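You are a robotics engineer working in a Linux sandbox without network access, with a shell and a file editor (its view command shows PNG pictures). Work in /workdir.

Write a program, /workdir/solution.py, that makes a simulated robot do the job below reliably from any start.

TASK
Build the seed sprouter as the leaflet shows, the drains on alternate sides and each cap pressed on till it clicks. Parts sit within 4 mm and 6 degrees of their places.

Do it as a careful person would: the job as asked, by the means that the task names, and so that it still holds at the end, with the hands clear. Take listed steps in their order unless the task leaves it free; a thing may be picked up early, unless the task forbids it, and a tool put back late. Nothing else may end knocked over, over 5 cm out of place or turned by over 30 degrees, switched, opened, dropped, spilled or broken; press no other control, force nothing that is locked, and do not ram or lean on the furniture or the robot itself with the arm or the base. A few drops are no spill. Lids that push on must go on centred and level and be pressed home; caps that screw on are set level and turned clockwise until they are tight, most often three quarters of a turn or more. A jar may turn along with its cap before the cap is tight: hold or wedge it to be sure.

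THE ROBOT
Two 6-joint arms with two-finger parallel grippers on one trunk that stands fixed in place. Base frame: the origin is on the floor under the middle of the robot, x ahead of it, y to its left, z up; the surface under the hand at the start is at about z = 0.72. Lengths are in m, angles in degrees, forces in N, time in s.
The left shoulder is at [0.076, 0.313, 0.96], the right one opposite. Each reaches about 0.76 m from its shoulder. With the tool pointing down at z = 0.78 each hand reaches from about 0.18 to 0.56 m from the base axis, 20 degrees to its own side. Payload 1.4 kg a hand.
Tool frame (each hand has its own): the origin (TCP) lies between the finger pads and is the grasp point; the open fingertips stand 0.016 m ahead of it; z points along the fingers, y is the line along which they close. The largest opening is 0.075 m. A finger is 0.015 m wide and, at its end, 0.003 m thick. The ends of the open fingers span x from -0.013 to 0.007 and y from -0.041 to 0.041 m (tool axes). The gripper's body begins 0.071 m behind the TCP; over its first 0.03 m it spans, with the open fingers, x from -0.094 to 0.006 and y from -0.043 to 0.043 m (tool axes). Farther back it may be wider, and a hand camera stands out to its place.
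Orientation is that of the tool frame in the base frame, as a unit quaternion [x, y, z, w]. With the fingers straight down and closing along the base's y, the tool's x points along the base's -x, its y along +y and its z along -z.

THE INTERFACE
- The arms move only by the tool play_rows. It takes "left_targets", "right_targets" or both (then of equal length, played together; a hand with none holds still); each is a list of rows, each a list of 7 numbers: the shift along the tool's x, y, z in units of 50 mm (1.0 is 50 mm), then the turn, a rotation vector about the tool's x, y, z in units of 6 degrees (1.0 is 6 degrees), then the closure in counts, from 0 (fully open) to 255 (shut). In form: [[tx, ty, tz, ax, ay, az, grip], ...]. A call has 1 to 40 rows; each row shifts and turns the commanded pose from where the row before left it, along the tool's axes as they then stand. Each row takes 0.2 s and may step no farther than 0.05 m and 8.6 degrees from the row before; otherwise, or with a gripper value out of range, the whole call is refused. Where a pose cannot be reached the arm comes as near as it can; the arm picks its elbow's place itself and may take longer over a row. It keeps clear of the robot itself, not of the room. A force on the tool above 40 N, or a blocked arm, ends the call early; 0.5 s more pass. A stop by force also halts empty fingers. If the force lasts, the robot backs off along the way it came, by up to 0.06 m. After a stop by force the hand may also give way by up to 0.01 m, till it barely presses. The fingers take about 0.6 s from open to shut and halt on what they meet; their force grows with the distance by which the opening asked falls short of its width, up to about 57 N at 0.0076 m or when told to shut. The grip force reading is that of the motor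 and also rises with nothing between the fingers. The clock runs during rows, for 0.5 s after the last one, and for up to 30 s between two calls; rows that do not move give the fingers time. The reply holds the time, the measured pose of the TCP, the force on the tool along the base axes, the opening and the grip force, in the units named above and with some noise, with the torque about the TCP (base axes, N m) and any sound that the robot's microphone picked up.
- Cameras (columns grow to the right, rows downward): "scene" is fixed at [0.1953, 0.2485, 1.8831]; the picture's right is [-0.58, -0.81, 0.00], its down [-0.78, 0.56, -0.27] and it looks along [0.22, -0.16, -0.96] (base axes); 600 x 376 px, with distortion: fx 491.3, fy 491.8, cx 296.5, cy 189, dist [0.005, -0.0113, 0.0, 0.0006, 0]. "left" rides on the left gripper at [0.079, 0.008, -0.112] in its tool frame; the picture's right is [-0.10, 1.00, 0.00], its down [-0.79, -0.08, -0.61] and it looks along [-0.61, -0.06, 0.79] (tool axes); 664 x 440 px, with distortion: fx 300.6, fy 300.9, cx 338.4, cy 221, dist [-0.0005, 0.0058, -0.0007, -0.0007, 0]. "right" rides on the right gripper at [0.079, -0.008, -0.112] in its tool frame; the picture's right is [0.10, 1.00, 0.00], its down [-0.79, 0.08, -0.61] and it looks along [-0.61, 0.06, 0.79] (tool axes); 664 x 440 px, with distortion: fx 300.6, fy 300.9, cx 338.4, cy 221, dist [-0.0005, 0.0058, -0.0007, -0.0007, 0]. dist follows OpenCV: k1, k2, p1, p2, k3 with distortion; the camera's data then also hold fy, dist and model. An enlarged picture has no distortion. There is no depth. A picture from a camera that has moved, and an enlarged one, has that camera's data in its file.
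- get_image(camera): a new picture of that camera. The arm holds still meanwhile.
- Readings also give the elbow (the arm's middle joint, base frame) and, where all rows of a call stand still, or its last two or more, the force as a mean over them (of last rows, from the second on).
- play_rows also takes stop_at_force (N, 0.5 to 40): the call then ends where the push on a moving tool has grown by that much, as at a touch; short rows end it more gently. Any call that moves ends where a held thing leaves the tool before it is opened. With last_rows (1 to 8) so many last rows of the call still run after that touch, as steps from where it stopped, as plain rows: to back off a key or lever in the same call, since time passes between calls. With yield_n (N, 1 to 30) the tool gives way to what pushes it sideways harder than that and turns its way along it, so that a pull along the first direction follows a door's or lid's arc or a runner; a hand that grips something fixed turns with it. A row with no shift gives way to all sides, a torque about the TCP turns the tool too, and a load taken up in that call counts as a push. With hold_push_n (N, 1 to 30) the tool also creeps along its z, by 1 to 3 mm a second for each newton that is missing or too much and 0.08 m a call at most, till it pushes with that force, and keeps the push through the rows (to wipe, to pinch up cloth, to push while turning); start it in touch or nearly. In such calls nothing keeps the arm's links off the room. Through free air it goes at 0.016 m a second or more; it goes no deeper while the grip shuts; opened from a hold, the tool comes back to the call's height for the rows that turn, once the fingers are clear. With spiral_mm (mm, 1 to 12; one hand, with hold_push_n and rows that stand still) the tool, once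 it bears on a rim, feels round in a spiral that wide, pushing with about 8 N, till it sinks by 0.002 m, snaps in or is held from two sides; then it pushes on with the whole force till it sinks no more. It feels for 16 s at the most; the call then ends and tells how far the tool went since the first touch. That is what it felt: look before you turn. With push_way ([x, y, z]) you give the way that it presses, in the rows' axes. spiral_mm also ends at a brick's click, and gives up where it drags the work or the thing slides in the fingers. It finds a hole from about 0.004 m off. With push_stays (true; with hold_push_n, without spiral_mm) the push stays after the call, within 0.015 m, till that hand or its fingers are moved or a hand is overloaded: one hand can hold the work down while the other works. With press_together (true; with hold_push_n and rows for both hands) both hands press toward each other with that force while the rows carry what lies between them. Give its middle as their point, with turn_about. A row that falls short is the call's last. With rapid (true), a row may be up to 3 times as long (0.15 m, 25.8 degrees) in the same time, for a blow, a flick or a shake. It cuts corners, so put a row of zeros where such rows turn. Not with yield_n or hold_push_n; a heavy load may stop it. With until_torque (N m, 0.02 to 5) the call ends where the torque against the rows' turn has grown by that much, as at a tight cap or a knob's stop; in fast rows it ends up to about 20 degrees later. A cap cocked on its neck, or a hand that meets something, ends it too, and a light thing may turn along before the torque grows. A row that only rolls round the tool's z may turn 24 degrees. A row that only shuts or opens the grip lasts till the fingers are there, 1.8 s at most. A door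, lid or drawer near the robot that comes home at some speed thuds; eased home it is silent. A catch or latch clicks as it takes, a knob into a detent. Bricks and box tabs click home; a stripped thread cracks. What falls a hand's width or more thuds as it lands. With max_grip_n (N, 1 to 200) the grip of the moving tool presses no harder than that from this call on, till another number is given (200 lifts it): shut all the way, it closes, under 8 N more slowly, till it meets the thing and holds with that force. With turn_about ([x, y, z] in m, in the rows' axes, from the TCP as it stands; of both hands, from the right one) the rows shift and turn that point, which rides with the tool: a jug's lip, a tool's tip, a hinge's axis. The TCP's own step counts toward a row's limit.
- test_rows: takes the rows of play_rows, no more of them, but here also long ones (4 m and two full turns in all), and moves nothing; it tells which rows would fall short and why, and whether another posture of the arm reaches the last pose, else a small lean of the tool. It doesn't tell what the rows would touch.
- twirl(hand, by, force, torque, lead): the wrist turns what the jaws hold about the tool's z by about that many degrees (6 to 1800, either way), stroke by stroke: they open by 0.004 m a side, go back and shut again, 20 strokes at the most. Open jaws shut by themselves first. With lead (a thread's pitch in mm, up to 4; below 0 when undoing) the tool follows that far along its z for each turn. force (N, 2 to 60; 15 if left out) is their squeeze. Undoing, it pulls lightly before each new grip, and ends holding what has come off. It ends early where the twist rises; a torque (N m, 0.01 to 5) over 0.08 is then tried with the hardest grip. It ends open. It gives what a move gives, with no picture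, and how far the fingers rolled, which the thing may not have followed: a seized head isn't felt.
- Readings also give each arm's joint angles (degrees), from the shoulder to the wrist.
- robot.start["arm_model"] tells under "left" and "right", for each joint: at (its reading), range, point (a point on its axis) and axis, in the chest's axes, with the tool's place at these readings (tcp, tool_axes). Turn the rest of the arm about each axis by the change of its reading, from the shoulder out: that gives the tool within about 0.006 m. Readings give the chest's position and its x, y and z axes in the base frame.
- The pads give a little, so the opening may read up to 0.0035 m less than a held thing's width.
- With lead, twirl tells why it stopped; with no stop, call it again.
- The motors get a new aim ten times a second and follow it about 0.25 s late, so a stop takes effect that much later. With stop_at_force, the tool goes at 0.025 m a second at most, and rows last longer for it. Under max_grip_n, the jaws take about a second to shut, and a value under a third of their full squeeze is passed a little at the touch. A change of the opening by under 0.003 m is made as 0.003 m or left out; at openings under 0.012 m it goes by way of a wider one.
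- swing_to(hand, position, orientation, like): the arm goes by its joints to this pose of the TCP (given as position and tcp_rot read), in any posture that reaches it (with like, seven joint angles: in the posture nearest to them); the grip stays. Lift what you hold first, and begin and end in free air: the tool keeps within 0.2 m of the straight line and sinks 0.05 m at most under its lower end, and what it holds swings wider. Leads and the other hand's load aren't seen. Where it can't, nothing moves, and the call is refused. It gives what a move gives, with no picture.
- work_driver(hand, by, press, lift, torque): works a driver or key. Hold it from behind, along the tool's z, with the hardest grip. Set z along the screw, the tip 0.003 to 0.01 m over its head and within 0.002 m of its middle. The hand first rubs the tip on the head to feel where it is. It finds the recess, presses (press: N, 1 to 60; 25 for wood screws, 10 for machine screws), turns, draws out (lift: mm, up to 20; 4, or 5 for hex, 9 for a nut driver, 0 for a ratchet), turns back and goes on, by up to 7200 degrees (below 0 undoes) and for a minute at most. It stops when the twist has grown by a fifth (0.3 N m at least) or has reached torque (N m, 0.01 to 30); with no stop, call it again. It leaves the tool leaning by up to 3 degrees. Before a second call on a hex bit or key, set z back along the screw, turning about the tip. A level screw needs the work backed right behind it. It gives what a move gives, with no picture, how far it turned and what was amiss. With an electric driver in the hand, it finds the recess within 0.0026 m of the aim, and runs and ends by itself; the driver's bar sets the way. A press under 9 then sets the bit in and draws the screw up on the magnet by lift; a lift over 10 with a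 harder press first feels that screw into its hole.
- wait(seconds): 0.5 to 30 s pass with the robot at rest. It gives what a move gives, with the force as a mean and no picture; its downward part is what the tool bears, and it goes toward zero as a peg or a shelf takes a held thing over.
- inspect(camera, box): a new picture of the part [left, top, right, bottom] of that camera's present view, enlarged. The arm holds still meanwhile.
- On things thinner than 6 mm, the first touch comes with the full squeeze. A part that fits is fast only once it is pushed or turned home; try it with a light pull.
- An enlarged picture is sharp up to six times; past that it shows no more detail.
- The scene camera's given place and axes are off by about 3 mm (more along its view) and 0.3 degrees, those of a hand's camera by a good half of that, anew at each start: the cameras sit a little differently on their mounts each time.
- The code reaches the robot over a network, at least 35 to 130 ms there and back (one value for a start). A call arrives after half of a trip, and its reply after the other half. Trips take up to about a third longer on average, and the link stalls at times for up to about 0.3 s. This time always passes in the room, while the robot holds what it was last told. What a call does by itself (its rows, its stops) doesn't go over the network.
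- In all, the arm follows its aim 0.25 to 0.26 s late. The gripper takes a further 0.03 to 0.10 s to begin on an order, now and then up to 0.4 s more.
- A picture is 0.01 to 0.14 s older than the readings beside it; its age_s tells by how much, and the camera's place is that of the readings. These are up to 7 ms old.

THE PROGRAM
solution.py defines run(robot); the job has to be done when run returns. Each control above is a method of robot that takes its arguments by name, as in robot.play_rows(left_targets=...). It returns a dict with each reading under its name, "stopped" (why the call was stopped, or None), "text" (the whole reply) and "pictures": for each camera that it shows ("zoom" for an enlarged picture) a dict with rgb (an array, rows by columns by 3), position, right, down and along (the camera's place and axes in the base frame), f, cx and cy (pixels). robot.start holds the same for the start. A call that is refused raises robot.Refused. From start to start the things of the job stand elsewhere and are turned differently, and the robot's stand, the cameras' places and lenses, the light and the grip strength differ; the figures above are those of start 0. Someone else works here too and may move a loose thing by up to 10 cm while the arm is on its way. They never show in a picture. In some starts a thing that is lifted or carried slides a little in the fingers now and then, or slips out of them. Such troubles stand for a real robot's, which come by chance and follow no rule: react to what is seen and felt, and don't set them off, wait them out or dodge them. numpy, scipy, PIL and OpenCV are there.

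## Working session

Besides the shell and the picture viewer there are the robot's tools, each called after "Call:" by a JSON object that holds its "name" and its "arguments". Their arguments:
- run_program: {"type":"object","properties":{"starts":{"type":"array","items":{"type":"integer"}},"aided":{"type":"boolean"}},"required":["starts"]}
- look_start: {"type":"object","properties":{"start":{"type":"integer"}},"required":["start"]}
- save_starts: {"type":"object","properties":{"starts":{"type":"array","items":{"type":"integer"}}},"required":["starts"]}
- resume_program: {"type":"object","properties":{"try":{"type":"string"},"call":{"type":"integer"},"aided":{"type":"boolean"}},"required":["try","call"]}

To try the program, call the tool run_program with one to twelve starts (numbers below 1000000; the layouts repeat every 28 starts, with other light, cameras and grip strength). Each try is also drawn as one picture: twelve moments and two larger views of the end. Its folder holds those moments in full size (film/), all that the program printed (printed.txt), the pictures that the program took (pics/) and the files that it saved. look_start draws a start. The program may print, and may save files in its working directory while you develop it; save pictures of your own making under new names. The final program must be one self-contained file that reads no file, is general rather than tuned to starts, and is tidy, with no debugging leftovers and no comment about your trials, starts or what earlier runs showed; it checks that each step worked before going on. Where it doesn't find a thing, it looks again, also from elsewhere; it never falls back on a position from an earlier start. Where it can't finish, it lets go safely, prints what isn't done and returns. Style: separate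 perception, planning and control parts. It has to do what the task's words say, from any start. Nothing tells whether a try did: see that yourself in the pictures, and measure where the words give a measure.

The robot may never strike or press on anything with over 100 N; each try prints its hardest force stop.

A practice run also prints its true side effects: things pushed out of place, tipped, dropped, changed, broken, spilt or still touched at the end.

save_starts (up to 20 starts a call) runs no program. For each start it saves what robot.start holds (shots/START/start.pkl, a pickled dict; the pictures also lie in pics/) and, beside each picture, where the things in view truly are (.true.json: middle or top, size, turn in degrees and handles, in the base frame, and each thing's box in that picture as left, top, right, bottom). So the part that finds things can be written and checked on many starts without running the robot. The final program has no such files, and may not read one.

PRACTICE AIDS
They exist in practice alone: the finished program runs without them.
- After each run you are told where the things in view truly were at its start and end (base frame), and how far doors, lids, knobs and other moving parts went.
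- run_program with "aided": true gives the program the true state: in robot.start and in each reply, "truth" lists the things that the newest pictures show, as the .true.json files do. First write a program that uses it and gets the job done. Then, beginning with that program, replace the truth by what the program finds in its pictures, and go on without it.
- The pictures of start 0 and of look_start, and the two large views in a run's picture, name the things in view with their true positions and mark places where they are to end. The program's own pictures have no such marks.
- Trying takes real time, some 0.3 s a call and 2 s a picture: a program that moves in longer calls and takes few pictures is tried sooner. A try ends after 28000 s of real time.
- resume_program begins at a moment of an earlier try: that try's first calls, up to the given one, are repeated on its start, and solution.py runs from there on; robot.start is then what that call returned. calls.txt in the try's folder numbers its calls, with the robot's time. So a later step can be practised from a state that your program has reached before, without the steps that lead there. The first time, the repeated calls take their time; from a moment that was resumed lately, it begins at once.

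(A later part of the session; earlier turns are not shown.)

```bash
cd /workdir && cat dev/p5_plan.py
```

```text
# ======================================================================================
# Planning
# ======================================================================================

PICK_HEIGHTS = np.array([0, 30, 70]) * MM
DEAREST = 14.0
# Leans and rolls at which the rubber of the fingertips, and not their hard shell, bears on a level face.
DRAG_STANCES = {shape: [(lean, roll) for lean in leans for roll in (-110, -90, 90, 110)]
                for shapes, leans in (((LID, FLAT_DIVIDER), (30, 38, 45, 52)), (CAPS, (54, 58, 62, 66, 70))) for shape in shapes}
# Grasps that cost this much hold by the very tips, and serve only to bring a part nearer or to turn it up.
FRAIL = 5.0
# Tilts (degrees) at which a toppled cap may be set down: it rights itself from the first ones, and lies after the others.
CAP_TILTS = (0, 14, 28, 90, 115, 180)


def raised(frame, heights):
    """The frame, or array of frames, at each of these heights over its place."""
    return np.stack([shifted(frame, height * UP) for height in heights])


def pads_at(point, heading, lean):
    """The tool pose that has the middle of the pads at this point (mm and degrees)."""
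    return tool_pose(np.array(point) * MM, heading * DEG, lean * DEG) @ pose(None, -PADS)


def catches(tools, opening, bodies):
    """Whether, at each of these poses, one of the bodies lies between the fingers."""
    jaws = np.array([(0, y, z * MM) for y in np.arange(-opening / 2, opening / 2, 2 * MM) for z in (0, 8, 15)])
    return gaps(apply(tools, jaws), bodies, table=False).min(-1) < 0


def tips_at(point, heading, lean, roll):
    """The tool pose that has the lowest place of the shut fingertips at this point (lean and roll in degrees)."""
    tool = tool_pose(point, heading, lean * DEG) @ pose(rot_z(roll * DEG))
    heights = FINGERTIPS @ tool[2, :3]
    return tool @ pose(None, -FINGERTIPS[heights < heights.min() + 1.5 * MM].mean(0))


class Grasps:
    """The ways to hold a shape. Tools holds poses in the part's frame, by grasp and by turn of symmetry."""

    def __init__(self, shape, width, ways):
        self.width = width * MM
        self.approach, self.release = self.width + 15 * MM, max(self.width + 8 * MM, 14 * MM)
        self.turns = np.array([pose(rot_z(turn)) for turn in np.arange(0, 359 * DEG, shape.period or 15 * DEG)])
        self.tools = self.turns[None] @ np.array([tool for tool, _ in ways])[:, None]
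        self.costs = np.array([cost for _, cost in ways])


@functools.lru_cache(maxsize=None)
def grasps_of(shape):
    leans = (0, 10, 20, 30, 38, 45, 49, 52, 55)
    if shape in TRAYS:
        stances = ((0, 30), (10, 30), (20, 30), (30, 30), (36, 31), (40, 33), (43, 35), (47, 35))
        return Grasps(shape, 3, [(pose(rot_z(side * DEG)) @ pads_at((offset, 63.5, height), heading, lean),
                                  (lean / 40) ** 2 + (offset / 45) ** 2)
                                 for side in (0, 90, 180, 270) for heading in (0, 180)
                                 for offset in (-45, -38, -22, 0, 22, 38, 45) for lean, height in stances])
    if shape is DIVIDER:
        return Grasps(shape, 3, [(pads_at((0, offset, 17), 90, lean), (lean / 35) ** 2 + (offset / 25) ** 2)
                                 for offset in range(-33, 34, 11) for lean in leans])
    if shape is FLAT_DIVIDER:
        return Grasps(shape, 22, [(tips_at((0, offset * MM, 3 * MM), 90 * DEG, lean, 0), (lean / 25) ** 2 + ((abs(offset) - 36) / 25) ** 2)
                                  for offset in range(-48, 49, 12) for lean in leans[:5]])
    if shape is LID:
        return Grasps(shape, 32, [(pads_at((0, 0, 24.5), heading, lean), (lean / 45) ** 2)
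                                  for heading in range(0, 90, 10) for lean in leans + (58,)])
    height = 15 if shape is SIPHON_CAP else 13
    ways = [(pads_at((0, 0, height), 0, lean), (lean / 30) ** 2) for lean in leans]
    ways += [(pads_at((-short, 0, height + 1), 0, lean), FRAIL + short / 3) for short in (2.5, 5) for lean in (53, 55, 56.5)]
    ways += [(tool_pose(shape.middle, 0, lean * DEG) @ pose(None, (0, 0, -11.5 * MM)), FRAIL + 2) for lean in range(-180, 180, 10)]
    return Grasps(shape, shape.size[0] / MM, ways)


class Seat:
    """Where a part is to go: a pose on a base part, or on the table when there is no base.

    Gates are the heights over the seat just before the part meets an edge that it has to pass, from
    the top down. At the entry's height it is free.
    """

    def __init__(self, base, offset, gates, entry):
        self.base, self.offset, self.gates, self.entry = base, offset, gates, entry
        self.heights = np.array([0.0, gates[-1], entry, max(entry, 45 * MM)])

    @property
    def frame(self):
        return self.base.frame @ self.offset if self.base else self.offset

    def moved(self, change):
        return Seat(self.base, self.offset @ change, self.gates, self.entry)


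def table_seat(frame):
    return Seat(None, frame, [6 * MM], PICK_HEIGHTS[-1])


def seat_on(base, shape, side):
    """The seat of a shape on this base. For a tray, side is the bearing of its drain in degrees."""
    if shape is DIVIDER:
        return Seat(base, upright(0, 0, FLOOR * MM), [35 * MM, 25.5 * MM], 60 * MM)
    if shape is SIPHON_CAP:
        return Seat(base, upright(DRAIN * MM, 0, FLOOR * MM), [16 * MM], 55 * MM)
    if shape is VENT_CAP:
        return Seat(base, upright(0, 0, 30 * MM), [13.5 * MM], 38 * MM)
    turn = 0 if side is None else 90 * round(wrap(side * DEG - yaw_of(base.frame)) / (90 * DEG))
    return Seat(base, upright(0, 0, base.shape.size[2] - FOOT * MM, turn * DEG), [11 * MM], 35 * MM)


class Source:
    """Where a part can be had: a known part itself, or a divider at an offset from it. The rest is what stays behind."""

    def __init__(self, part, offset=None, rest=None):
        self.part, self.rest = part, rest
        self.shape, self.offset = (part.shape, pose()) if offset is None else (DIVIDER, offset)


class Carry:
    """One hand takes a part with a grasp (the tool in the part's frame) and brings it to a seat."""

    def __init__(self, cost, hand, grasp, seat):
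        self.cost, self.hand, self.grasp, self.seat = cost, hand, grasp, seat


class Planner:
    """Chooses grasps, lookouts and routes. It keeps the arms over the ground that the parts stood on."""

    def __init__(self, world):
        self.world = world
        self.ground = np.array([(x, y) for x in (-0.2, 0.3) for y in (-0.45, 0.45)])
        self.fence = None
        self.reconsider(0)

    def reconsider(self, setbacks):
        """After setbacks, postures get extra costs at random, so that other ones are tried."""
        self.setbacks, self.whim = setbacks, np.random.default_rng(setbacks).normal(0, 2, 6)

    def mark_ground(self):
        """Adds the parts' present places to the ground that is known to be free of tall things."""
        self.ground = np.vstack([self.ground] + [apply(part.frame, part.shape.corners)[:, :2] for part in self.world.loose()])
        self.fence = ConvexHull(self.ground).equations

    def overhang(self, points):
        """How far beyond the known ground the points are."""
        if self.fence is None:
            return np.zeros(points.shape[:-1])
        return (points[..., :2] @ self.fence[:, :2].T + self.fence[:, 2]).max(-1)

    def cloud(self, hand, joints, opening, load=None, stride=1):
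        """For each posture the points that cover arm, gripper and load, and the room each needs."""
        points, room = (values[::stride] for values in gripper_cloud(round(opening, 3)))
        if load:
            outline = apply(load.frame, load.shape.points[load.shape.kinds != RING][::3])
            points, room = np.vstack([points, outline]), np.r_[room, np.zeros(len(outline))]
        balls, points = self.world.links_at(hand, joints), apply(self.world.tools_at(hand, joints), points)
        return np.concatenate([points, balls], 1), np.r_[room, np.full(balls.shape[1], LINK_RADIUS)]

    def arm_gaps(self, hand, joints):
        """A function that gives the distance of points from this arm in any of these postures."""
        points, room = self.cloud(hand, joints, self.world.opening[hand], self.world.held(hand), stride=3)
        trees = [(cKDTree(points[:, chosen].reshape(-1, 3)), radius)
                 for chosen, radius in ((room < LINK_RADIUS, 8 * MM), (room >= LINK_RADIUS, 1.4 * LINK_RADIUS))]
        return lambda places: np.min([tree.query(places, distance_upper_bound=0.22)[0] - radius for tree, radius in trees], 0)

    def clearance(self, hand):
        """How far the arm and its load are from the table and the parts."""
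        world, load = self.world, self.world.held(hand)
        points, room = self.cloud(hand, world.joints(hand)[None], world.opening[hand], load, stride=3)
        return (gaps(points, world.bodies(without=[load])) - room).min()

    def strain(self, hand, tools, heights=(0.0,)):
        """The cost of the postures for each tool pose raised by these heights; infinite out of reach."""
        joints = self.world.joints_for(hand, raised(tools, heights))
        slack = ARMS[hand].slack(joints).min(0) / DEG
        cost = 2 * np.maximum(1 - slack / 22, 0) ** 2 + (joints[0, ..., 5] / 2.2) ** 2 + (joints[0, ..., 4] / 1.2) ** 2
        cost += 0.4 * min(self.setbacks, 3) * (1 + np.sin(joints[0] @ self.whim))
        return np.where(slack > 2, cost, np.inf)

    def risk(self, hand, tool, heights, opening, bodies, least=1.2 * MM):
        """The cost of how near the hand comes to things on its way straight down to this pose. It may graze the table."""
        points, room = self.cloud(hand, self.world.joints_for(hand, raised(tool, heights)), opening)
        gap, floor = (gaps(points, bodies + [(STAND, pose())], table=False) - room).min(), (points[..., 2] - room).min() - TABLE
        beyond = max((self.overhang(points) + room).max() - 10 * MM, 0)
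        if gap < least or floor < -MM or beyond > 70 * MM:
            return np.inf
        return 4 * math.exp(-min(gap, floor) / (3 * MM)) + (beyond / (30 * MM)) ** 2

    def _safest(self, hand, tools, strains, heights, opening, bodies, bound):
        """Of these tool poses the one of least strain and risk, as cost and index."""
        best = (np.inf, None)
        for index in np.argsort(strains):
            if strains[index] >= min(bound, best[0]):
                break
            best = min(best, (strains[index] + self.risk(hand, tools[index], heights, opening, bodies), index), key=lambda pair: pair[0])
        return best

    def carry(self, shape, start, seat, bodies, bound=np.inf, hands=HANDS):
        """The best single carry from start to the seat, or None. Bodies are the other parts."""
        grasps, best = grasps_of(shape), None
        picks, places = start @ grasps.tools, seat.frame @ grasps.tools
        for hand in hands:
            taking, leaving = self.strain(hand, picks, PICK_HEIGHTS), self.strain(hand, places, seat.heights)
            least = np.where(bool(seat.base) & (grasps.costs >= FRAIL), np.inf, grasps.costs + taking.min(1) + leaving.min(1))
            for way in np.argsort(least):
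                if least[way] >= bound:
                    break
                cost, pick = self._safest(hand, picks[way], np.where(catches(picks[way], grasps.approach, bodies), np.inf, taking[way]),
                                          PICK_HEIGHTS, grasps.approach, bodies + [(shape, start)], bound - least[way] + taking[way].min())
                if pick is None or cost == np.inf:
                    continue
                cost += grasps.costs[way]
                more, place = self._safest(hand, places[way], leaving[way], seat.heights, grasps.release,
                                           bodies + [(shape, seat.frame)], bound - cost)
                if cost + more < bound:
                    bound = cost + more
                    best = Carry(bound, hand, grasps.tools[way, pick], seat.moved(grasps.turns[place] @ grasps.turns[pick].T))
        return best

    def placing(self, part, seats):
        """Of these seats, turned in any way that suits the held part, the one that its hand reaches best; or None."""
        grasps, bodies = grasps_of(part.shape), self.world.bodies(without=[part])
        seats = [seat.moved(turn) for seat in seats for turn in grasps.turns]
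        tools = [seat.frame @ inverse(part.frame) for seat in seats]
        strains = [self.strain(part.hand, tool, seat.heights) for seat, tool in zip(seats, tools)]
        best, bound = None, np.inf
        for index in np.argsort(strains):
            if strains[index] >= bound:
                break
            cost = strains[index] + self.risk(part.hand, tools[index], seats[index].heights, grasps.release, bodies, -2 * MM)
            if cost < bound:
                best, bound = seats[index], cost
        return best

    def rests(self, shape, near, bodies, tilt=0):
        """Seats on free places of the table. A tilt (degrees) is toward an arm or away from it."""
        seats = []
        for x, y, _ in self.free_spots(shape, near, bodies):
            bearing = math.atan2(y - math.copysign(ARMS["left"].base[1], y), x - ARMS["left"].base[0])
            for yaw in (bearing, bearing + math.pi) if tilt else np.arange(0, shape.period or DEG, 45 * DEG):
                seats.append(table_seat(rested(shape, rot_z(yaw) @ rot_y(tilt * DEG), (x, y, TABLE))))
        return seats

    def resting(self, part):
        """The best place on the table for a held part, as upright as it can be; or None."""
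        bodies, near = self.world.bodies(without=[part]), self.world.frame(part)[:3, 3]
        seats = (self.placing(part, self.rests(part.shape, near, bodies, tilt)) for tilt in CAP_TILTS if part.shape in CAPS or not tilt)
        return next(filter(None, seats), None)

    def free_spots(self, shape, near, bodies):
        """A few places on the table, well within reach, with room for the part whichever way it is turned."""
        grid = np.array([(x, y, TABLE + 15 * MM) for x in np.arange(0.28, 0.64, 0.02) for y in np.arange(-0.4, 0.56, 0.02)])
        radius = length(shape.size[:2]) / 2
        room = np.min([other.distance(apply(inverse(frame), grid)) - (45 * MM if other in (DISH, *CAPS) else 30 * MM)
                       for other, frame in bodies], 0)
        grid = grid[(room > radius - 15 * MM * (shape not in CAPS)) & (self.overhang(grid) < -radius)]
        reach = np.min([np.linalg.norm(grid[:, :2] - arm.base[:2], axis=1) for arm in ARMS.values()], 0)
        spots = []
        for spot in grid[np.argsort(np.abs(reach - 0.38) + 0.2 * np.linalg.norm(grid - near, axis=1))]:
            if len(spots) < 4 and all(length(spot - other) > 0.09 for other in spots):
                spots.append(spot)
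        return spots

    def relay(self, shape, start, seat, bodies, bound=np.inf):
        """The first carry of the best way that sets the part down on the table once, or None."""
        best, detour = None, 2.5
        for rest in self.rests(shape, start[:3, 3], bodies):
            second = self.carry(shape, rest.frame, seat, bodies, bound - detour)
            first = second and self.carry(shape, start, rest, bodies, bound - detour - second.cost)
            if first:
                first.cost = bound = first.cost + second.cost + detour
                best = first
        return best

    def sources(self, shape):
        """Where a part of this shape can be had. One that was left badly seated on the stack comes first."""
        found = [Source(part) for part in self.world.loose(shape)]
        if shape is DIVIDER and not found:
            found = [Source(part, upright(slot * MM, 0, 8 * MM), holder_shape(tuple(other for other in part.shape.slots if other != slot)))
                     for part in self.world.loose() if part.shape in HOLDERS for slot in part.shape.slots]
        return [source for source in found if source.part.frame[2, 3] > TABLE + 25 * MM] or found

    def fetch(self, shape, seat):
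        """The best source for the seat, and the carry that takes the part there or to a halfway rest; or twice None."""
        for part in self.world.loose(FLAT_DIVIDER) if shape is DIVIDER else ():
            if carry := self.rescue(part, []):
                return Source(part), carry
        best, bound = (None, None), DEAREST
        for plan in (self.carry,) if shape is DIVIDER else (self.carry, self.relay):
            for source in self.sources(shape):
                bodies = self.world.bodies(without=[source.part]) + [(source.rest, source.part.frame)] * bool(source.rest)
                carry = plan(shape, source.part.frame @ source.offset, seat, bodies, bound)
                if carry:
                    best, bound = (source, carry), carry.cost
        return best

    def within_reach(self, shape, frame, bodies):
        """Whether a hand could take a part that stands there, among these bodies."""
        grasps = grasps_of(shape)
        picks = (frame @ grasps.tools[grasps.costs < FRAIL]).reshape(-1, 4, 4)
        bodies = bodies + [(shape, frame)]
        for hand in HANDS:
            strains = self.strain(hand, picks, PICK_HEIGHTS)
            if any(self.risk(hand, picks[index], PICK_HEIGHTS, grasps.approach, bodies) < 3
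                   for index in np.argsort(strains)[:np.isfinite(strains).sum()]):
                return True
        return False

    def rescue(self, part, later, shunned=()):
        """The best carry of the part to a place on the table where the later bodies won't bar it, clear of the shunned ones; or None."""
        bodies, best = self.world.bodies(without=[part]), None
        for tilt in CAP_TILTS[:-1] if toppled(part.frame) else (0,):
            for rest in () if best else self.rests(part.shape, part.frame[:3, 3], bodies + list(shunned), tilt):
                if self.within_reach(part.shape, levelled(rest.frame, TABLE), later):
                    best = self.carry(part.shape, part.frame, rest, bodies, best.cost if best else DEAREST + 2 * FRAIL) or best
        return best

    def meeting(self, part, seat):
        """How a divider that is held by its edges gets into the other hand by its faces, and so to the seat.

        Gives the pose of the giving tool, and the source and the carry of the taking one; or None.
        """
        world, giver, taker = self.world, part.hand, other_hand(part.hand)
        offers = [(upright(x, y, z, yaw * DEG), edge) for x in (0.3, 0.38, 0.46) for y in (-0.1, 0.0, 0.1) for z in (0.9, 0.97)
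                  for yaw in range(0, 360, 30) for edge in ON_EDGE]
        tools = np.array([frame @ inverse(part.frame @ edge) for frame, edge in offers])
        strains, bodies = self.strain(giver, tools), world.bodies(without=[part])
        best, bound = None, DEAREST
        for index in np.argsort(strains)[:60]:
            (frame, edge), tool = offers[index], tools[index]
            cost = strains[index] + self.risk(giver, tool, (0.0,), world.opening[giver], bodies, 30 * MM)
            carry = cost < bound and self.carry(DIVIDER, frame, seat, bodies + [gripper_body(tool, world.opening[giver])], bound - cost, [taker])
            if carry:
                points, room = self.cloud(taker, world.joints_for(taker, raised(frame @ carry.grasp, PICK_HEIGHTS)), 0.0, stride=4)
                between = self.arm_gaps(giver, world.joints_for(giver, tool[None]))(points) - 1.4 * room
                cost += carry.cost + 6 * max(1 - between[:, room > 0].min() / (60 * MM), 0) ** 2
                if cost < bound:
                    best, bound = (tool, Source(part, edge), carry), cost
        return best

    def drag(self, part, later):
        """The best way to draw a part within reach by pressing on it with the fingertips, as a carry; or None."""
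        bodies, best, bound = self.world.bodies(without=[part]), None, DEAREST
        outline = apply(part.frame, part.shape.points)
        for hand, aside, distance in itertools.product(HANDS, (0, -25, 25, -50, 50), (45 * MM, 70 * MM, 95 * MM)):
            bearing = math.atan2(*(part.frame[:3, 3] - ARMS[hand].base)[1::-1])
            way = -rot_z(bearing + aside * DEG)[:, 0]
            end = shifted(part.frame, distance * way)
            room = gaps(outline + np.linspace(0.2, 1.1, 10)[:, None, None] * distance * way, bodies, table=False).min()
            spot = part.frame[:3, 3] + part.shape.size[2] * UP - 4 * MM * way
            if part.shape is LID:
                corners = apply(part.frame, [(x * 46 * MM, y * 46 * MM, FLOOR * MM) for x in (-1, 1) for y in (-1, 1)])
                spot = corners[np.argmax(corners @ way)]
            tools = np.array([tips_at(spot, bearing, lean, roll) for lean, roll in DRAG_STANCES[part.shape]])
            costs = self.strain(hand, tools, PICK_HEIGHTS) + [(lean / 40) ** 2 for lean, _ in DRAG_STANCES[part.shape]]
            costs += (aside / 40) ** 2 + distance / (50 * MM) + 4 * math.exp(-room / (10 * MM))
            if room > min(4 * MM, gaps(outline, bodies, table=False).min()) and costs.min() < bound and self.within_reach(part.shape, shifted(end, -10 * MM * way), later):
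                for tool, cost in zip(tools[costs < bound], costs[costs < bound]):
                    cost += max(self.risk(hand, shifted(tool, share * distance * way), PICK_HEIGHTS, 0.0, bodies) for share in (0, 0.5, 1))
                    if cost < bound:
                        best, bound = Carry(cost, hand, inverse(part.frame) @ tool, table_seat(end)), cost
        return best

    def lookout(self, hand, part, seat):
        """A pose from which this hand's camera watches the other hand bring the part to its seat, or None."""
        world, worker = self.world, part.hand
        frames = raised(seat.frame, seat.heights)
        tools = frames @ inverse(part.frame)
        apart = self.arm_gaps(worker, np.vstack([world.joints_for(worker, tools), world.joints(worker)]))
        target = frames[1, :3, 3] + part.shape.middle / 2
        bearing = math.atan2(*(target - ARMS[hand].base)[1::-1])
        along = (tools[1] @ world.mount(worker))[:3, 3] - target
        along = math.atan2(along[1], along[0])
        poses, costs = [], []
        for side, slope, distance, turn, above in itertools.product(range(-75, 76, 15), (32, 42, 52, 62), (0.23, 0.28, 0.33, 0.39),
                                                                    (-26, 0, 26), (10, 22)):
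            heading = bearing + side * DEG
            tool = tool_pose(target, heading + turn * DEG, (52 - slope + above) * DEG)
            sight = rot_z(heading) @ rot_y(slope * DEG)[:, 0]
            poses.append(shifted(tool, -distance * sight - tool[:3, :3] @ world.mount(hand)[:3, 3]))
            costs.append(8 * (distance - 0.23) + ((slope - 46) / 22) ** 2 + math.cos(heading - along) ** 2 * (part.shape not in TRAYS))
        poses = np.array(poses)
        costs = np.array(costs) + self.strain(hand, poses)
        bodies, best, bound = world.bodies(without=[part]), None, np.inf
        for index in np.argsort(costs):
            if costs[index] >= bound:
                break
            points, room = self.cloud(hand, world.joints_for(hand, poses[index][None]), 0.0, stride=4)
            between = (apart(points) - 1.4 * room).min()
            if between < 18 * MM or (self.overhang(points) + room).max() > 30 * MM \
                    or (gaps(points, bodies + [(STAND, pose())]) - room).min() < 35 * MM:
                continue
            view = world.mask(world.lens[hand].moved(poses[index] @ world.mount(hand)), {hand: poses[index], worker: tools[1]})
            cost = costs[index] + 4 * (1 - shown_share(view, part.shape, frames[1], bodies))
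            cost += 3 * (1 - shown_share(view, seat.base.shape, seat.base.frame))
            if part.shape in CAPS:
                cost += 2.5 * max(1 - shown_share(view, DISH, world.dish().frame, bodies) / 0.3, 0)
            cost += (3 + 3 * self.setbacks) * max(1 - between / (70 * MM), 0) ** 2
            if cost < bound and self.route(hand, poses[index]) is not None:
                best, bound = poses[index], cost
        return best

    def route(self, hand, tool):
        """Readings that lead the tool, with what it holds, through free air to this pose; or None."""
        world, arm, other = self.world, ARMS[hand], other_hand(hand)
        load, start, goal = world.held(hand), world.joints(hand), world.joints_for(hand, tool)
        bodies = world.bodies(without=[load, world.held(other)]) + [(STAND, pose())]
        apart = self.arm_gaps(other, world.joints(other)[None])

        def leg(first, last):
            return np.linspace(first, last, 2 + int(np.abs(last - first).max() / (3 * DEG)))

        def measure(joints):
            points, room = self.cloud(hand, joints, world.opening[hand], load, stride=4)
            gap = np.minimum(gaps(points, bodies), apart(points) - 5 * MM) - room
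            return gap.min(), (self.overhang(points) + room).max()

        def lack(first, last):
            gap, beyond = measure(leg(first, last))
            return max(least - gap, 0.3 * (beyond - most), 0.0)

        def detours(joints):
            vias = [joints] + [np.clip(joints + np.array([0, back, fold, -back - fold, 0, 0]) * DEG, arm.LOW + 3 * DEG, arm.HIGH - 3 * DEG)
                               for back in (-7, -15, -26, -40, -58) for fold in (-15, 0, 15, 35)]
            return [(via, lack(joints, via)) for via in vias]

        if measure(goal[None])[0] < 0:
            return None
        ends = measure(np.stack([start, goal]))
        least, most = min(25 * MM, ends[0] - 2 * MM), max(ends[1], 0) + 12 * MM
        best, bound = None, 1.0 + (least - min(6 * MM, least)) / (5 * MM) * 3
        ways = [(length(a - start) + length(b - a) + length(goal - b) - length(goal - start), max(lack_a, lack_b), a, b)
                for (a, lack_a), (b, lack_b) in itertools.product(detours(start), detours(goal))] if lack(start, goal) else [(0, 0, start, goal)]
        bound += 2
        for extra, lacking, a, b in sorted(ways, key=lambda way: way[0] + 600 * way[1]):
            if extra + 600 * lacking >= bound:
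                break
            cost = extra + 600 * max(lacking, lack(a, b))
            if cost < bound:
                best, bound = np.vstack([leg(start, a), leg(a, b), leg(b, goal)]), cost
        return None if best is None else arm.chain(best)[0]
```

```bash
cd /workdir && cat dev/p6_motion.py dev/trace.py; cat tr.sh ov.sh
```

```text
# ======================================================================================
# Control
# ======================================================================================


class Mishap(Exception):
    """Something went wrong that another attempt may mend."""


def size_of(miss, radius=0.07):
    """How far a step moves a thing of this radius, with its height counting half."""
    return max(length(miss[:2]), abs(miss[2]) / 2, radius * length(miss[3:]))


class Motion:
    """Moves one arm at a time. In free air a hand is taken to be at its aim; in touch the aim is kept."""

    ROW_SHIFT, ROW_TURN, ROWS = 46 * MM, 8.2 * DEG, 40
    HOP = 8 * MM
    TOUCH = 5.5

    def __init__(self, robot, world, planner):
        self.robot, self.world, self.planner = robot, world, planner
        self.closure = {hand: 0 for hand in HANDS}
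        self.aims = {}
        self.clicked = False

    def play(self, hand, steps):
        """Plays steps (shift and turn in the tool's axes), and listens."""
        rows = [[float(v) for v in np.r_[step[:3] / (50 * MM), step[3:] / (6 * DEG)]] + [self.closure[hand]] for step in steps]
        try:
            reply = self.robot.play_rows(**{hand + "_targets": rows})
        except self.robot.Refused as refusal:
            raise Mishap(f"a move of the {hand} arm was refused: {refusal}") from refusal
        self.world.note(reply)
        heard = [line for line in reply["text"].splitlines() if line.startswith("heard")]
        self.clicked |= any(word in line for line in heard for word in ("snap", "click"))
        if reply["stopped"]:
            self.aims.pop(hand, None)
            raise Mishap(f"the {hand} arm was stopped: {reply['stopped']}")
        if "would meet the other arm" in reply["text"]:
            raise Mishap("the arms are in each other's way")

    def aim(self, hand):
        return self.aims.get(hand, self.world.read[hand])

    def lag(self, hand):
        """How far the tool stays over its aim, because something bears it."""
        return (self.world.read[hand] - self.aim(hand))[2, 3]

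    def walk(self, hand, aims, in_touch=False):
        """Leads the aim through these poses, a row for each."""
        frames = [self.aim(hand)] + list(aims)
        steps = [step_between(pose(), inverse(a) @ b) for a, b in zip(frames, frames[1:])]
        self.aims.pop(hand, None)
        for first in range(0, len(steps), self.ROWS):
            self.play(hand, steps[first:first + self.ROWS])
        if in_touch:
            self.aims[hand] = frames[-1]

    def eased(self, frames, pace):
        """Poses, one for a row, that pass along these frames, easing in and out."""
        steps = [step_between(a, b) for a, b in zip(frames, frames[1:])]
        effort = np.r_[0, np.cumsum([max(length(s[:3]) / self.ROW_SHIFT, length(s[3:]) / self.ROW_TURN, 1e-6) for s in steps])]
        shares = np.linspace(0, 1, 3 + int(1.5 * effort[-1] / pace))[1:]
        marks = np.interp(effort[-1] * (shares - np.sin(2 * math.pi * shares) / (4 * math.pi)), effort, np.arange(len(frames)))
        indices = np.minimum(marks.astype(int), len(steps) - 1)
        return [nudged(frames[index], (mark - index) * steps[index]) for index, mark in zip(indices, marks)]

    def settle(self, hand, tool, within, tries=2):
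        """Brings the tool to this pose, always from above, so that the joints' friction acts the same way."""
        goal = self.world.reading_for(hand, tool)
        for _ in range(tries):
            read = self.world.read[hand]
            if size_of(step_between(read, goal)) < within:
                break
            over = shifted(goal, self.HOP * UP)
            pause = [over] if over[2, 3] > read[2, 3] else []
            self.walk(hand, self.eased([self.aim(hand), over], 0.35) + pause + self.eased([over, goal], 0.2))
            if self.world.force[hand][2] > self.TOUCH and (self.world.read[hand] - goal)[2, 3] > 2 * MM:
                self.lift(hand, 2 * self.HOP)
                raise Mishap(f"the {hand} hand has met something on its way down")

    def lift(self, hand, height):
        read = self.world.read[hand]
        self.walk(hand, self.eased([self.aim(hand), read, shifted(read, height * UP)], 0.35))

    def back_off(self, hand, distance):
        read = self.world.read[hand]
        self.walk(hand, self.eased([self.aim(hand), read @ pose(None, -distance * UP)], 0.35))

    def inch(self, hand, shift):
        """Moves the aim by a small shift, in touch or nearly."""
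        self.walk(hand, [shifted(self.aim(hand), share * shift) for share in (0.5, 1.0)], in_touch=True)

    def push(self, hand, readings, force):
        """Passes along these readings with a push straight down, by aiming each soft joint as far beyond as it gives."""
        aims = [ARMS[hand].straining(reading, -force * UP) for reading in readings]
        self.walk(hand, self.eased([self.aim(hand), *aims], 0.3), in_touch=True)

    def travel(self, hand, tool):
        """Brings the tool through free air to this pose."""
        if size_of(step_between(self.world.tool(hand), tool), 0.15) > 8 * MM:
            route = self.planner.route(hand, tool)
            if route is None:
                raise Mishap(f"no free way for the {hand} arm")
            self.walk(hand, self.eased([self.aim(hand), *route], 1.0))

    def grip(self, hand, opening):
        closure = int(round(255 * (1 - opening / WIDEST)))
        if closure != self.closure[hand]:
            self.closure[hand] = closure
            self.play(hand, np.zeros((2, 6)))


# ---- dev tracing ----
import pickle, time, traceback, os
_T=open('trace.txt','w'); _S={'n':0,'t':0.0,'truth':{},'job':None}
def log(*a): print('%4d %6.1f'%(_S['n'],_S['t']),*a,file=_T,flush=True)
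def fmt(step): return '[%s|%s]'%(' '.join('%.1f'%x for x in step[:3]/MM),' '.join('%.1f'%x for x in step[3:]/DEG))
def where(F): return '(%.0f,%.0f,%.1f y%.1f t%.1f)'%(F[0,3]/MM,F[1,3]/MM,(F[2,3]-TABLE)/MM,yaw_of(F)/DEG,tilt_of(F)/DEG)
class _Spy:
    def __init__(s,r): s._r=r; s.start=r.start; s.Refused=r.Refused
    def __getattr__(s,name):
        f=getattr(s._r,name)
        def g(**k):
            r=f(**k); _S['n']+=1; _S['t']=r.get('time_s',_S['t'])
            if 'truth' in r: _S['truth']=r['truth']
            if name=='play_rows':
                _S.setdefault('plays',[]).append((_S['n'],k,{a:b for a,b in r.items() if a not in ('pictures','text','truth')}))
                h='left' if 'left_targets' in k else 'right'; rows=np.array(k[h+'_targets']); o={a:b for a,b in k.items() if not a.endswith('_targets')}
                log('   play',h[0],len(rows),'d=%.1f'%(np.linalg.norm(rows[:,:3].sum(0))*50),'g%d'%rows[-1,6],'(%.1f %.1f %.1f)'%tuple((np.array(r[h+'_position'])-TABLE*UP)/MM),'F',r[h+'_force'],'o=%.1f'%(r[h+'_opening']/MM),o or '',r['stopped'] or '')
                extra=[l for l in r['text'].split('\n') if not l.startswith(('left_','right_','chest','time_s')) and 'joints allow' not in l]
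                if any(extra): log('   TEXT',' / '.join(extra)[:600])
            return r
        return g
_fit0=fit_edges
def fit_edges(picture,shape,guess,doubt,others=()):
    f=_fit0(picture,shape,guess,doubt,others)
    log('     fit',picture.camera[0],'x%.1f'%(picture.focal[0]/(491 if picture.camera=='scene' else 300)),shape.name,'n%d m%.2f %.2f r%.2f s%.2f'%(f.seen,f.main,f.minor,f.rings,f.score),fmt(step_between(guess,f.frame)),'sd',fmt(np.sqrt(np.diag(doubt))))
    _S.setdefault('fits',[]).append((_S['n'],picture.camera,picture.pose.copy(),np.packbits(picture.hidden),shape.name,getattr(shape,'slots',None),guess.copy(),doubt.copy(),f.frame.copy(),[(o.name,getattr(o,'slots',None),F.copy()) for o,F in others],bool(picture.lens.any())))
    return f
def _safe(f,*a,**k):
    try: log(f(*a,**k))
    except Exception as e: log('TRACE ERROR',repr(e))
def _wrap(cls,name,before=None,after=None):
    if not hasattr(cls,name): return
    f=getattr(cls,name)
    def g(self,*a,**k):
        if before: _safe(before,self,*a,**k)
        r=f(self,*a,**k)
        if after: _safe(after,self,r,*a,**k)
        return r
    setattr(cls,name,g)
def _true(part):
    T=_S['truth']; T=T.get('things',T) if isinstance(T,dict) else T
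    if isinstance(T,dict): T=sum(T.values(),[])
    T=[t for t in T if part.shape.name.split()[-1]==t['name'].split()[-1]]
    if not T: return ''
    m=apply(part.frame,part.shape.middle); t=min(T,key=lambda t:length(m-t['centre']))
    return 'err %s true t%s'%(np.round((m-t['centre'])/MM).astype(int),t.get('tilt'))
def _rel(j,part,seat): return fmt(j.miss(part,seat))
_wrap(World,'add',after=lambda w,r,*a,**k:'ADD %s %s %s'%(r.shape.name,where(r.frame),_true(r)))
_wrap(Handler,'take',before=lambda j,s,c:'TAKE %s %s %s lean %.0f cost %.1f %s'%(s.shape.name,where(j.world.frame(s.part)@s.offset),c.hand,math.acos(-c.grasp[2,2])/DEG,c.cost,'' if c.seat.base else 'RELAY'),
      after=lambda j,r,s,c:' held off plan %s'%fmt(step_between(inverse(c.grasp),r.frame)))
_wrap(Planner,'meeting',after=lambda P,r,p,s:'MEETING none' if r is None else 'MEETING giver %s %s taker cost %.1f'%(where(r[0]),np.round(P.world.joints_for(p.hand,r[0])/DEG),r[2].cost))
_wrap(Job,'make_room',before=lambda j,p,r:'MAKE ROOM %s %.2f'%(np.round(p,2),r))
_wrap(World,'vagueness',after=lambda w,r,c,p:'  vague %s %.1f'%(p.shape.name,r/MM))
_wrap(Scout,'forget',before=lambda S,p:'FORGET %s %s'%(p.shape.name,where(S.world.frame(p))))
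_wrap(Handler,'set_down',before=lambda j,p,s:'SET DOWN %s %s'%(p.shape.name,where(s.frame)))
_wrap(Handler,'drag',before=lambda j,p,c:'DRAG %s %s %s lean %.0f cost %.1f to %s'%(p.shape.name,where(p.frame),c.hand,math.acos(-c.grasp[2,2])/DEG,c.cost,where(c.seat.frame)))
_wrap(Handler,'install',before=lambda j,p,s:'INSTALL %s on %s'%(p.shape.name,where(s.base.frame)),after=lambda j,r,p,s:'DONE %s rel %s at %s'%(p.shape.name,_rel(j,p,s),where(p.frame)))
_wrap(Handler,'bring',before=lambda j,p,s,h,*a,**k:'  bring to %.1f from %s'%(h/MM,_rel(j,p,s)))
_wrap(Handler,'lower',before=lambda j,p,s,*a:'  LOWER from %s in hand %s'%(_rel(j,p,s),where(p.frame)),after=lambda j,r,p,s,*a:'  lowered %s lag %.1f'%(_rel(j,p,s),j.motion.lag(p.hand)/MM))
_wrap(Handler,'press',after=lambda j,r,h:'  PRESSED clicked %s'%(j.motion.clicked))
_wrap(Handler,'let_go',before=lambda j,p,s,*a,**k:'  let go at %s'%_rel(j,p,s))
_wrap(Motion,'push',after=lambda m,r,h,R,f:'  pushed %.1f F %s drift %s'%(f,m.world.force[h],fmt(step_between(R[-1],m.world.read[h]))))
_wrap(World,'loosen',before=lambda w,p,d,*a:'     loosen %s %.1f'%(p.shape.name,math.sqrt(np.diag(d)[:3].max())/MM))
_wrap(Scout,'survey',after=lambda j,r:'SURVEY missing %s errors %s\n'%([s.name for s in j.missing],[np.round(j.world.error[j.world.arm_states[h][:6]]/DEG,1) for h in HANDS])+'\n'.join('      %s %s'%(p.shape.name,where(p.frame)) for p in j.world.parts))
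_wrap(Planner,'lookout',after=lambda P,r,h,p,s:'  lookout none' if r is None else '  lookout %s'%np.round(((r@P.world.mount(h))[:3,3]-s.frame[:3,3])/MM))
def _toff(j,b):
    T=_S['truth']; T=T.get('things',T) if isinstance(T,dict) else T
    if isinstance(T,dict): T=sum(T.values(),[])
    for t in T:
        if t['name']=='white drip dish': _S['dish']=t
    return 'base %s dish %s'%(_true(b),_true(j.world.dish()))
_wrap(Job,'tick_off',before=lambda j,p:'  tick %s'%p.shape.name)
_off=lambda j,b:np.round((b.frame-[q for q in j.world.parts if q.shape is DISH][0].frame)[:2,3]/MM,1)
_wrap(Handler,'plumb',before=lambda j,h,b,w:'  plumb from %s'%_off(j,b),after=lambda j,r,h,b,w:'  PLUMB %s %s'%(_off(j,b),_toff(j,b)))
_wrap(Motion,'inch',before=lambda m,h,s:'   inch %s lag %.1f'%(np.round(s/MM,1),m.lag(h)/MM))
_wrap(Job,'run',after=lambda j,r:'END stack '+' '.join('%s(%.1f,%.1f)'%(p.shape.name[:4],*((p.frame-[q for q in j.world.parts if q.shape is DISH][0].frame)[:2,3]/MM)) for p in j.stack))
_mi=Mishap.__init__
def _mish(self,*a): _mi(self,*a); log('MISHAP',*a)
Mishap.__init__=_mish
_run0=run
def run(robot):
    t0=time.process_time()
    try: _run0(_Spy(robot))
    except BaseException: log(traceback.format_exc()); raise
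    finally:
        import zlib
        open('plays.bin','wb').write(zlib.compress(pickle.dumps((_S.get('plays',[]),{a:b for a,b in robot.start.items() if a not in ('pictures','text','truth')}))))
        open('fits.bin','wb').write(zlib.compress(pickle.dumps(_S.get('fits',[])))); log('END cpu %.0f'%(time.process_time()-t0))
#!/bin/bash
# tr.sh run [from to]: trace; without a range only the headlines
f=/workdir/runs/$1/trace.txt
if [ -z "$2" ]; then grep -E "TAKE|DRAG|PLUMB|DONE|MISHAP|PRESSED|lowered|END|jaws|Error|TEXT|lookout none|SURVEY|Trace" $f | cut -c1-170
else awk -v a=$2 -v b=$3 '$1>=a && $1<=b' $f | sed 's/  */ /g' | cut -c1-190; fi
#!/bin/bash
# overview of a run's trace after the survey
awk '/SURVEY/{f=1} f' runs/$1/trace.txt | grep -E '^ *[0-9]+ +[0-9.]+ [A-Z]' | grep -v SURVEY | awk -v a=${2:-0} -v b=${3:-99999} '$1>=a && $1<=b' | cut -c1-150
```

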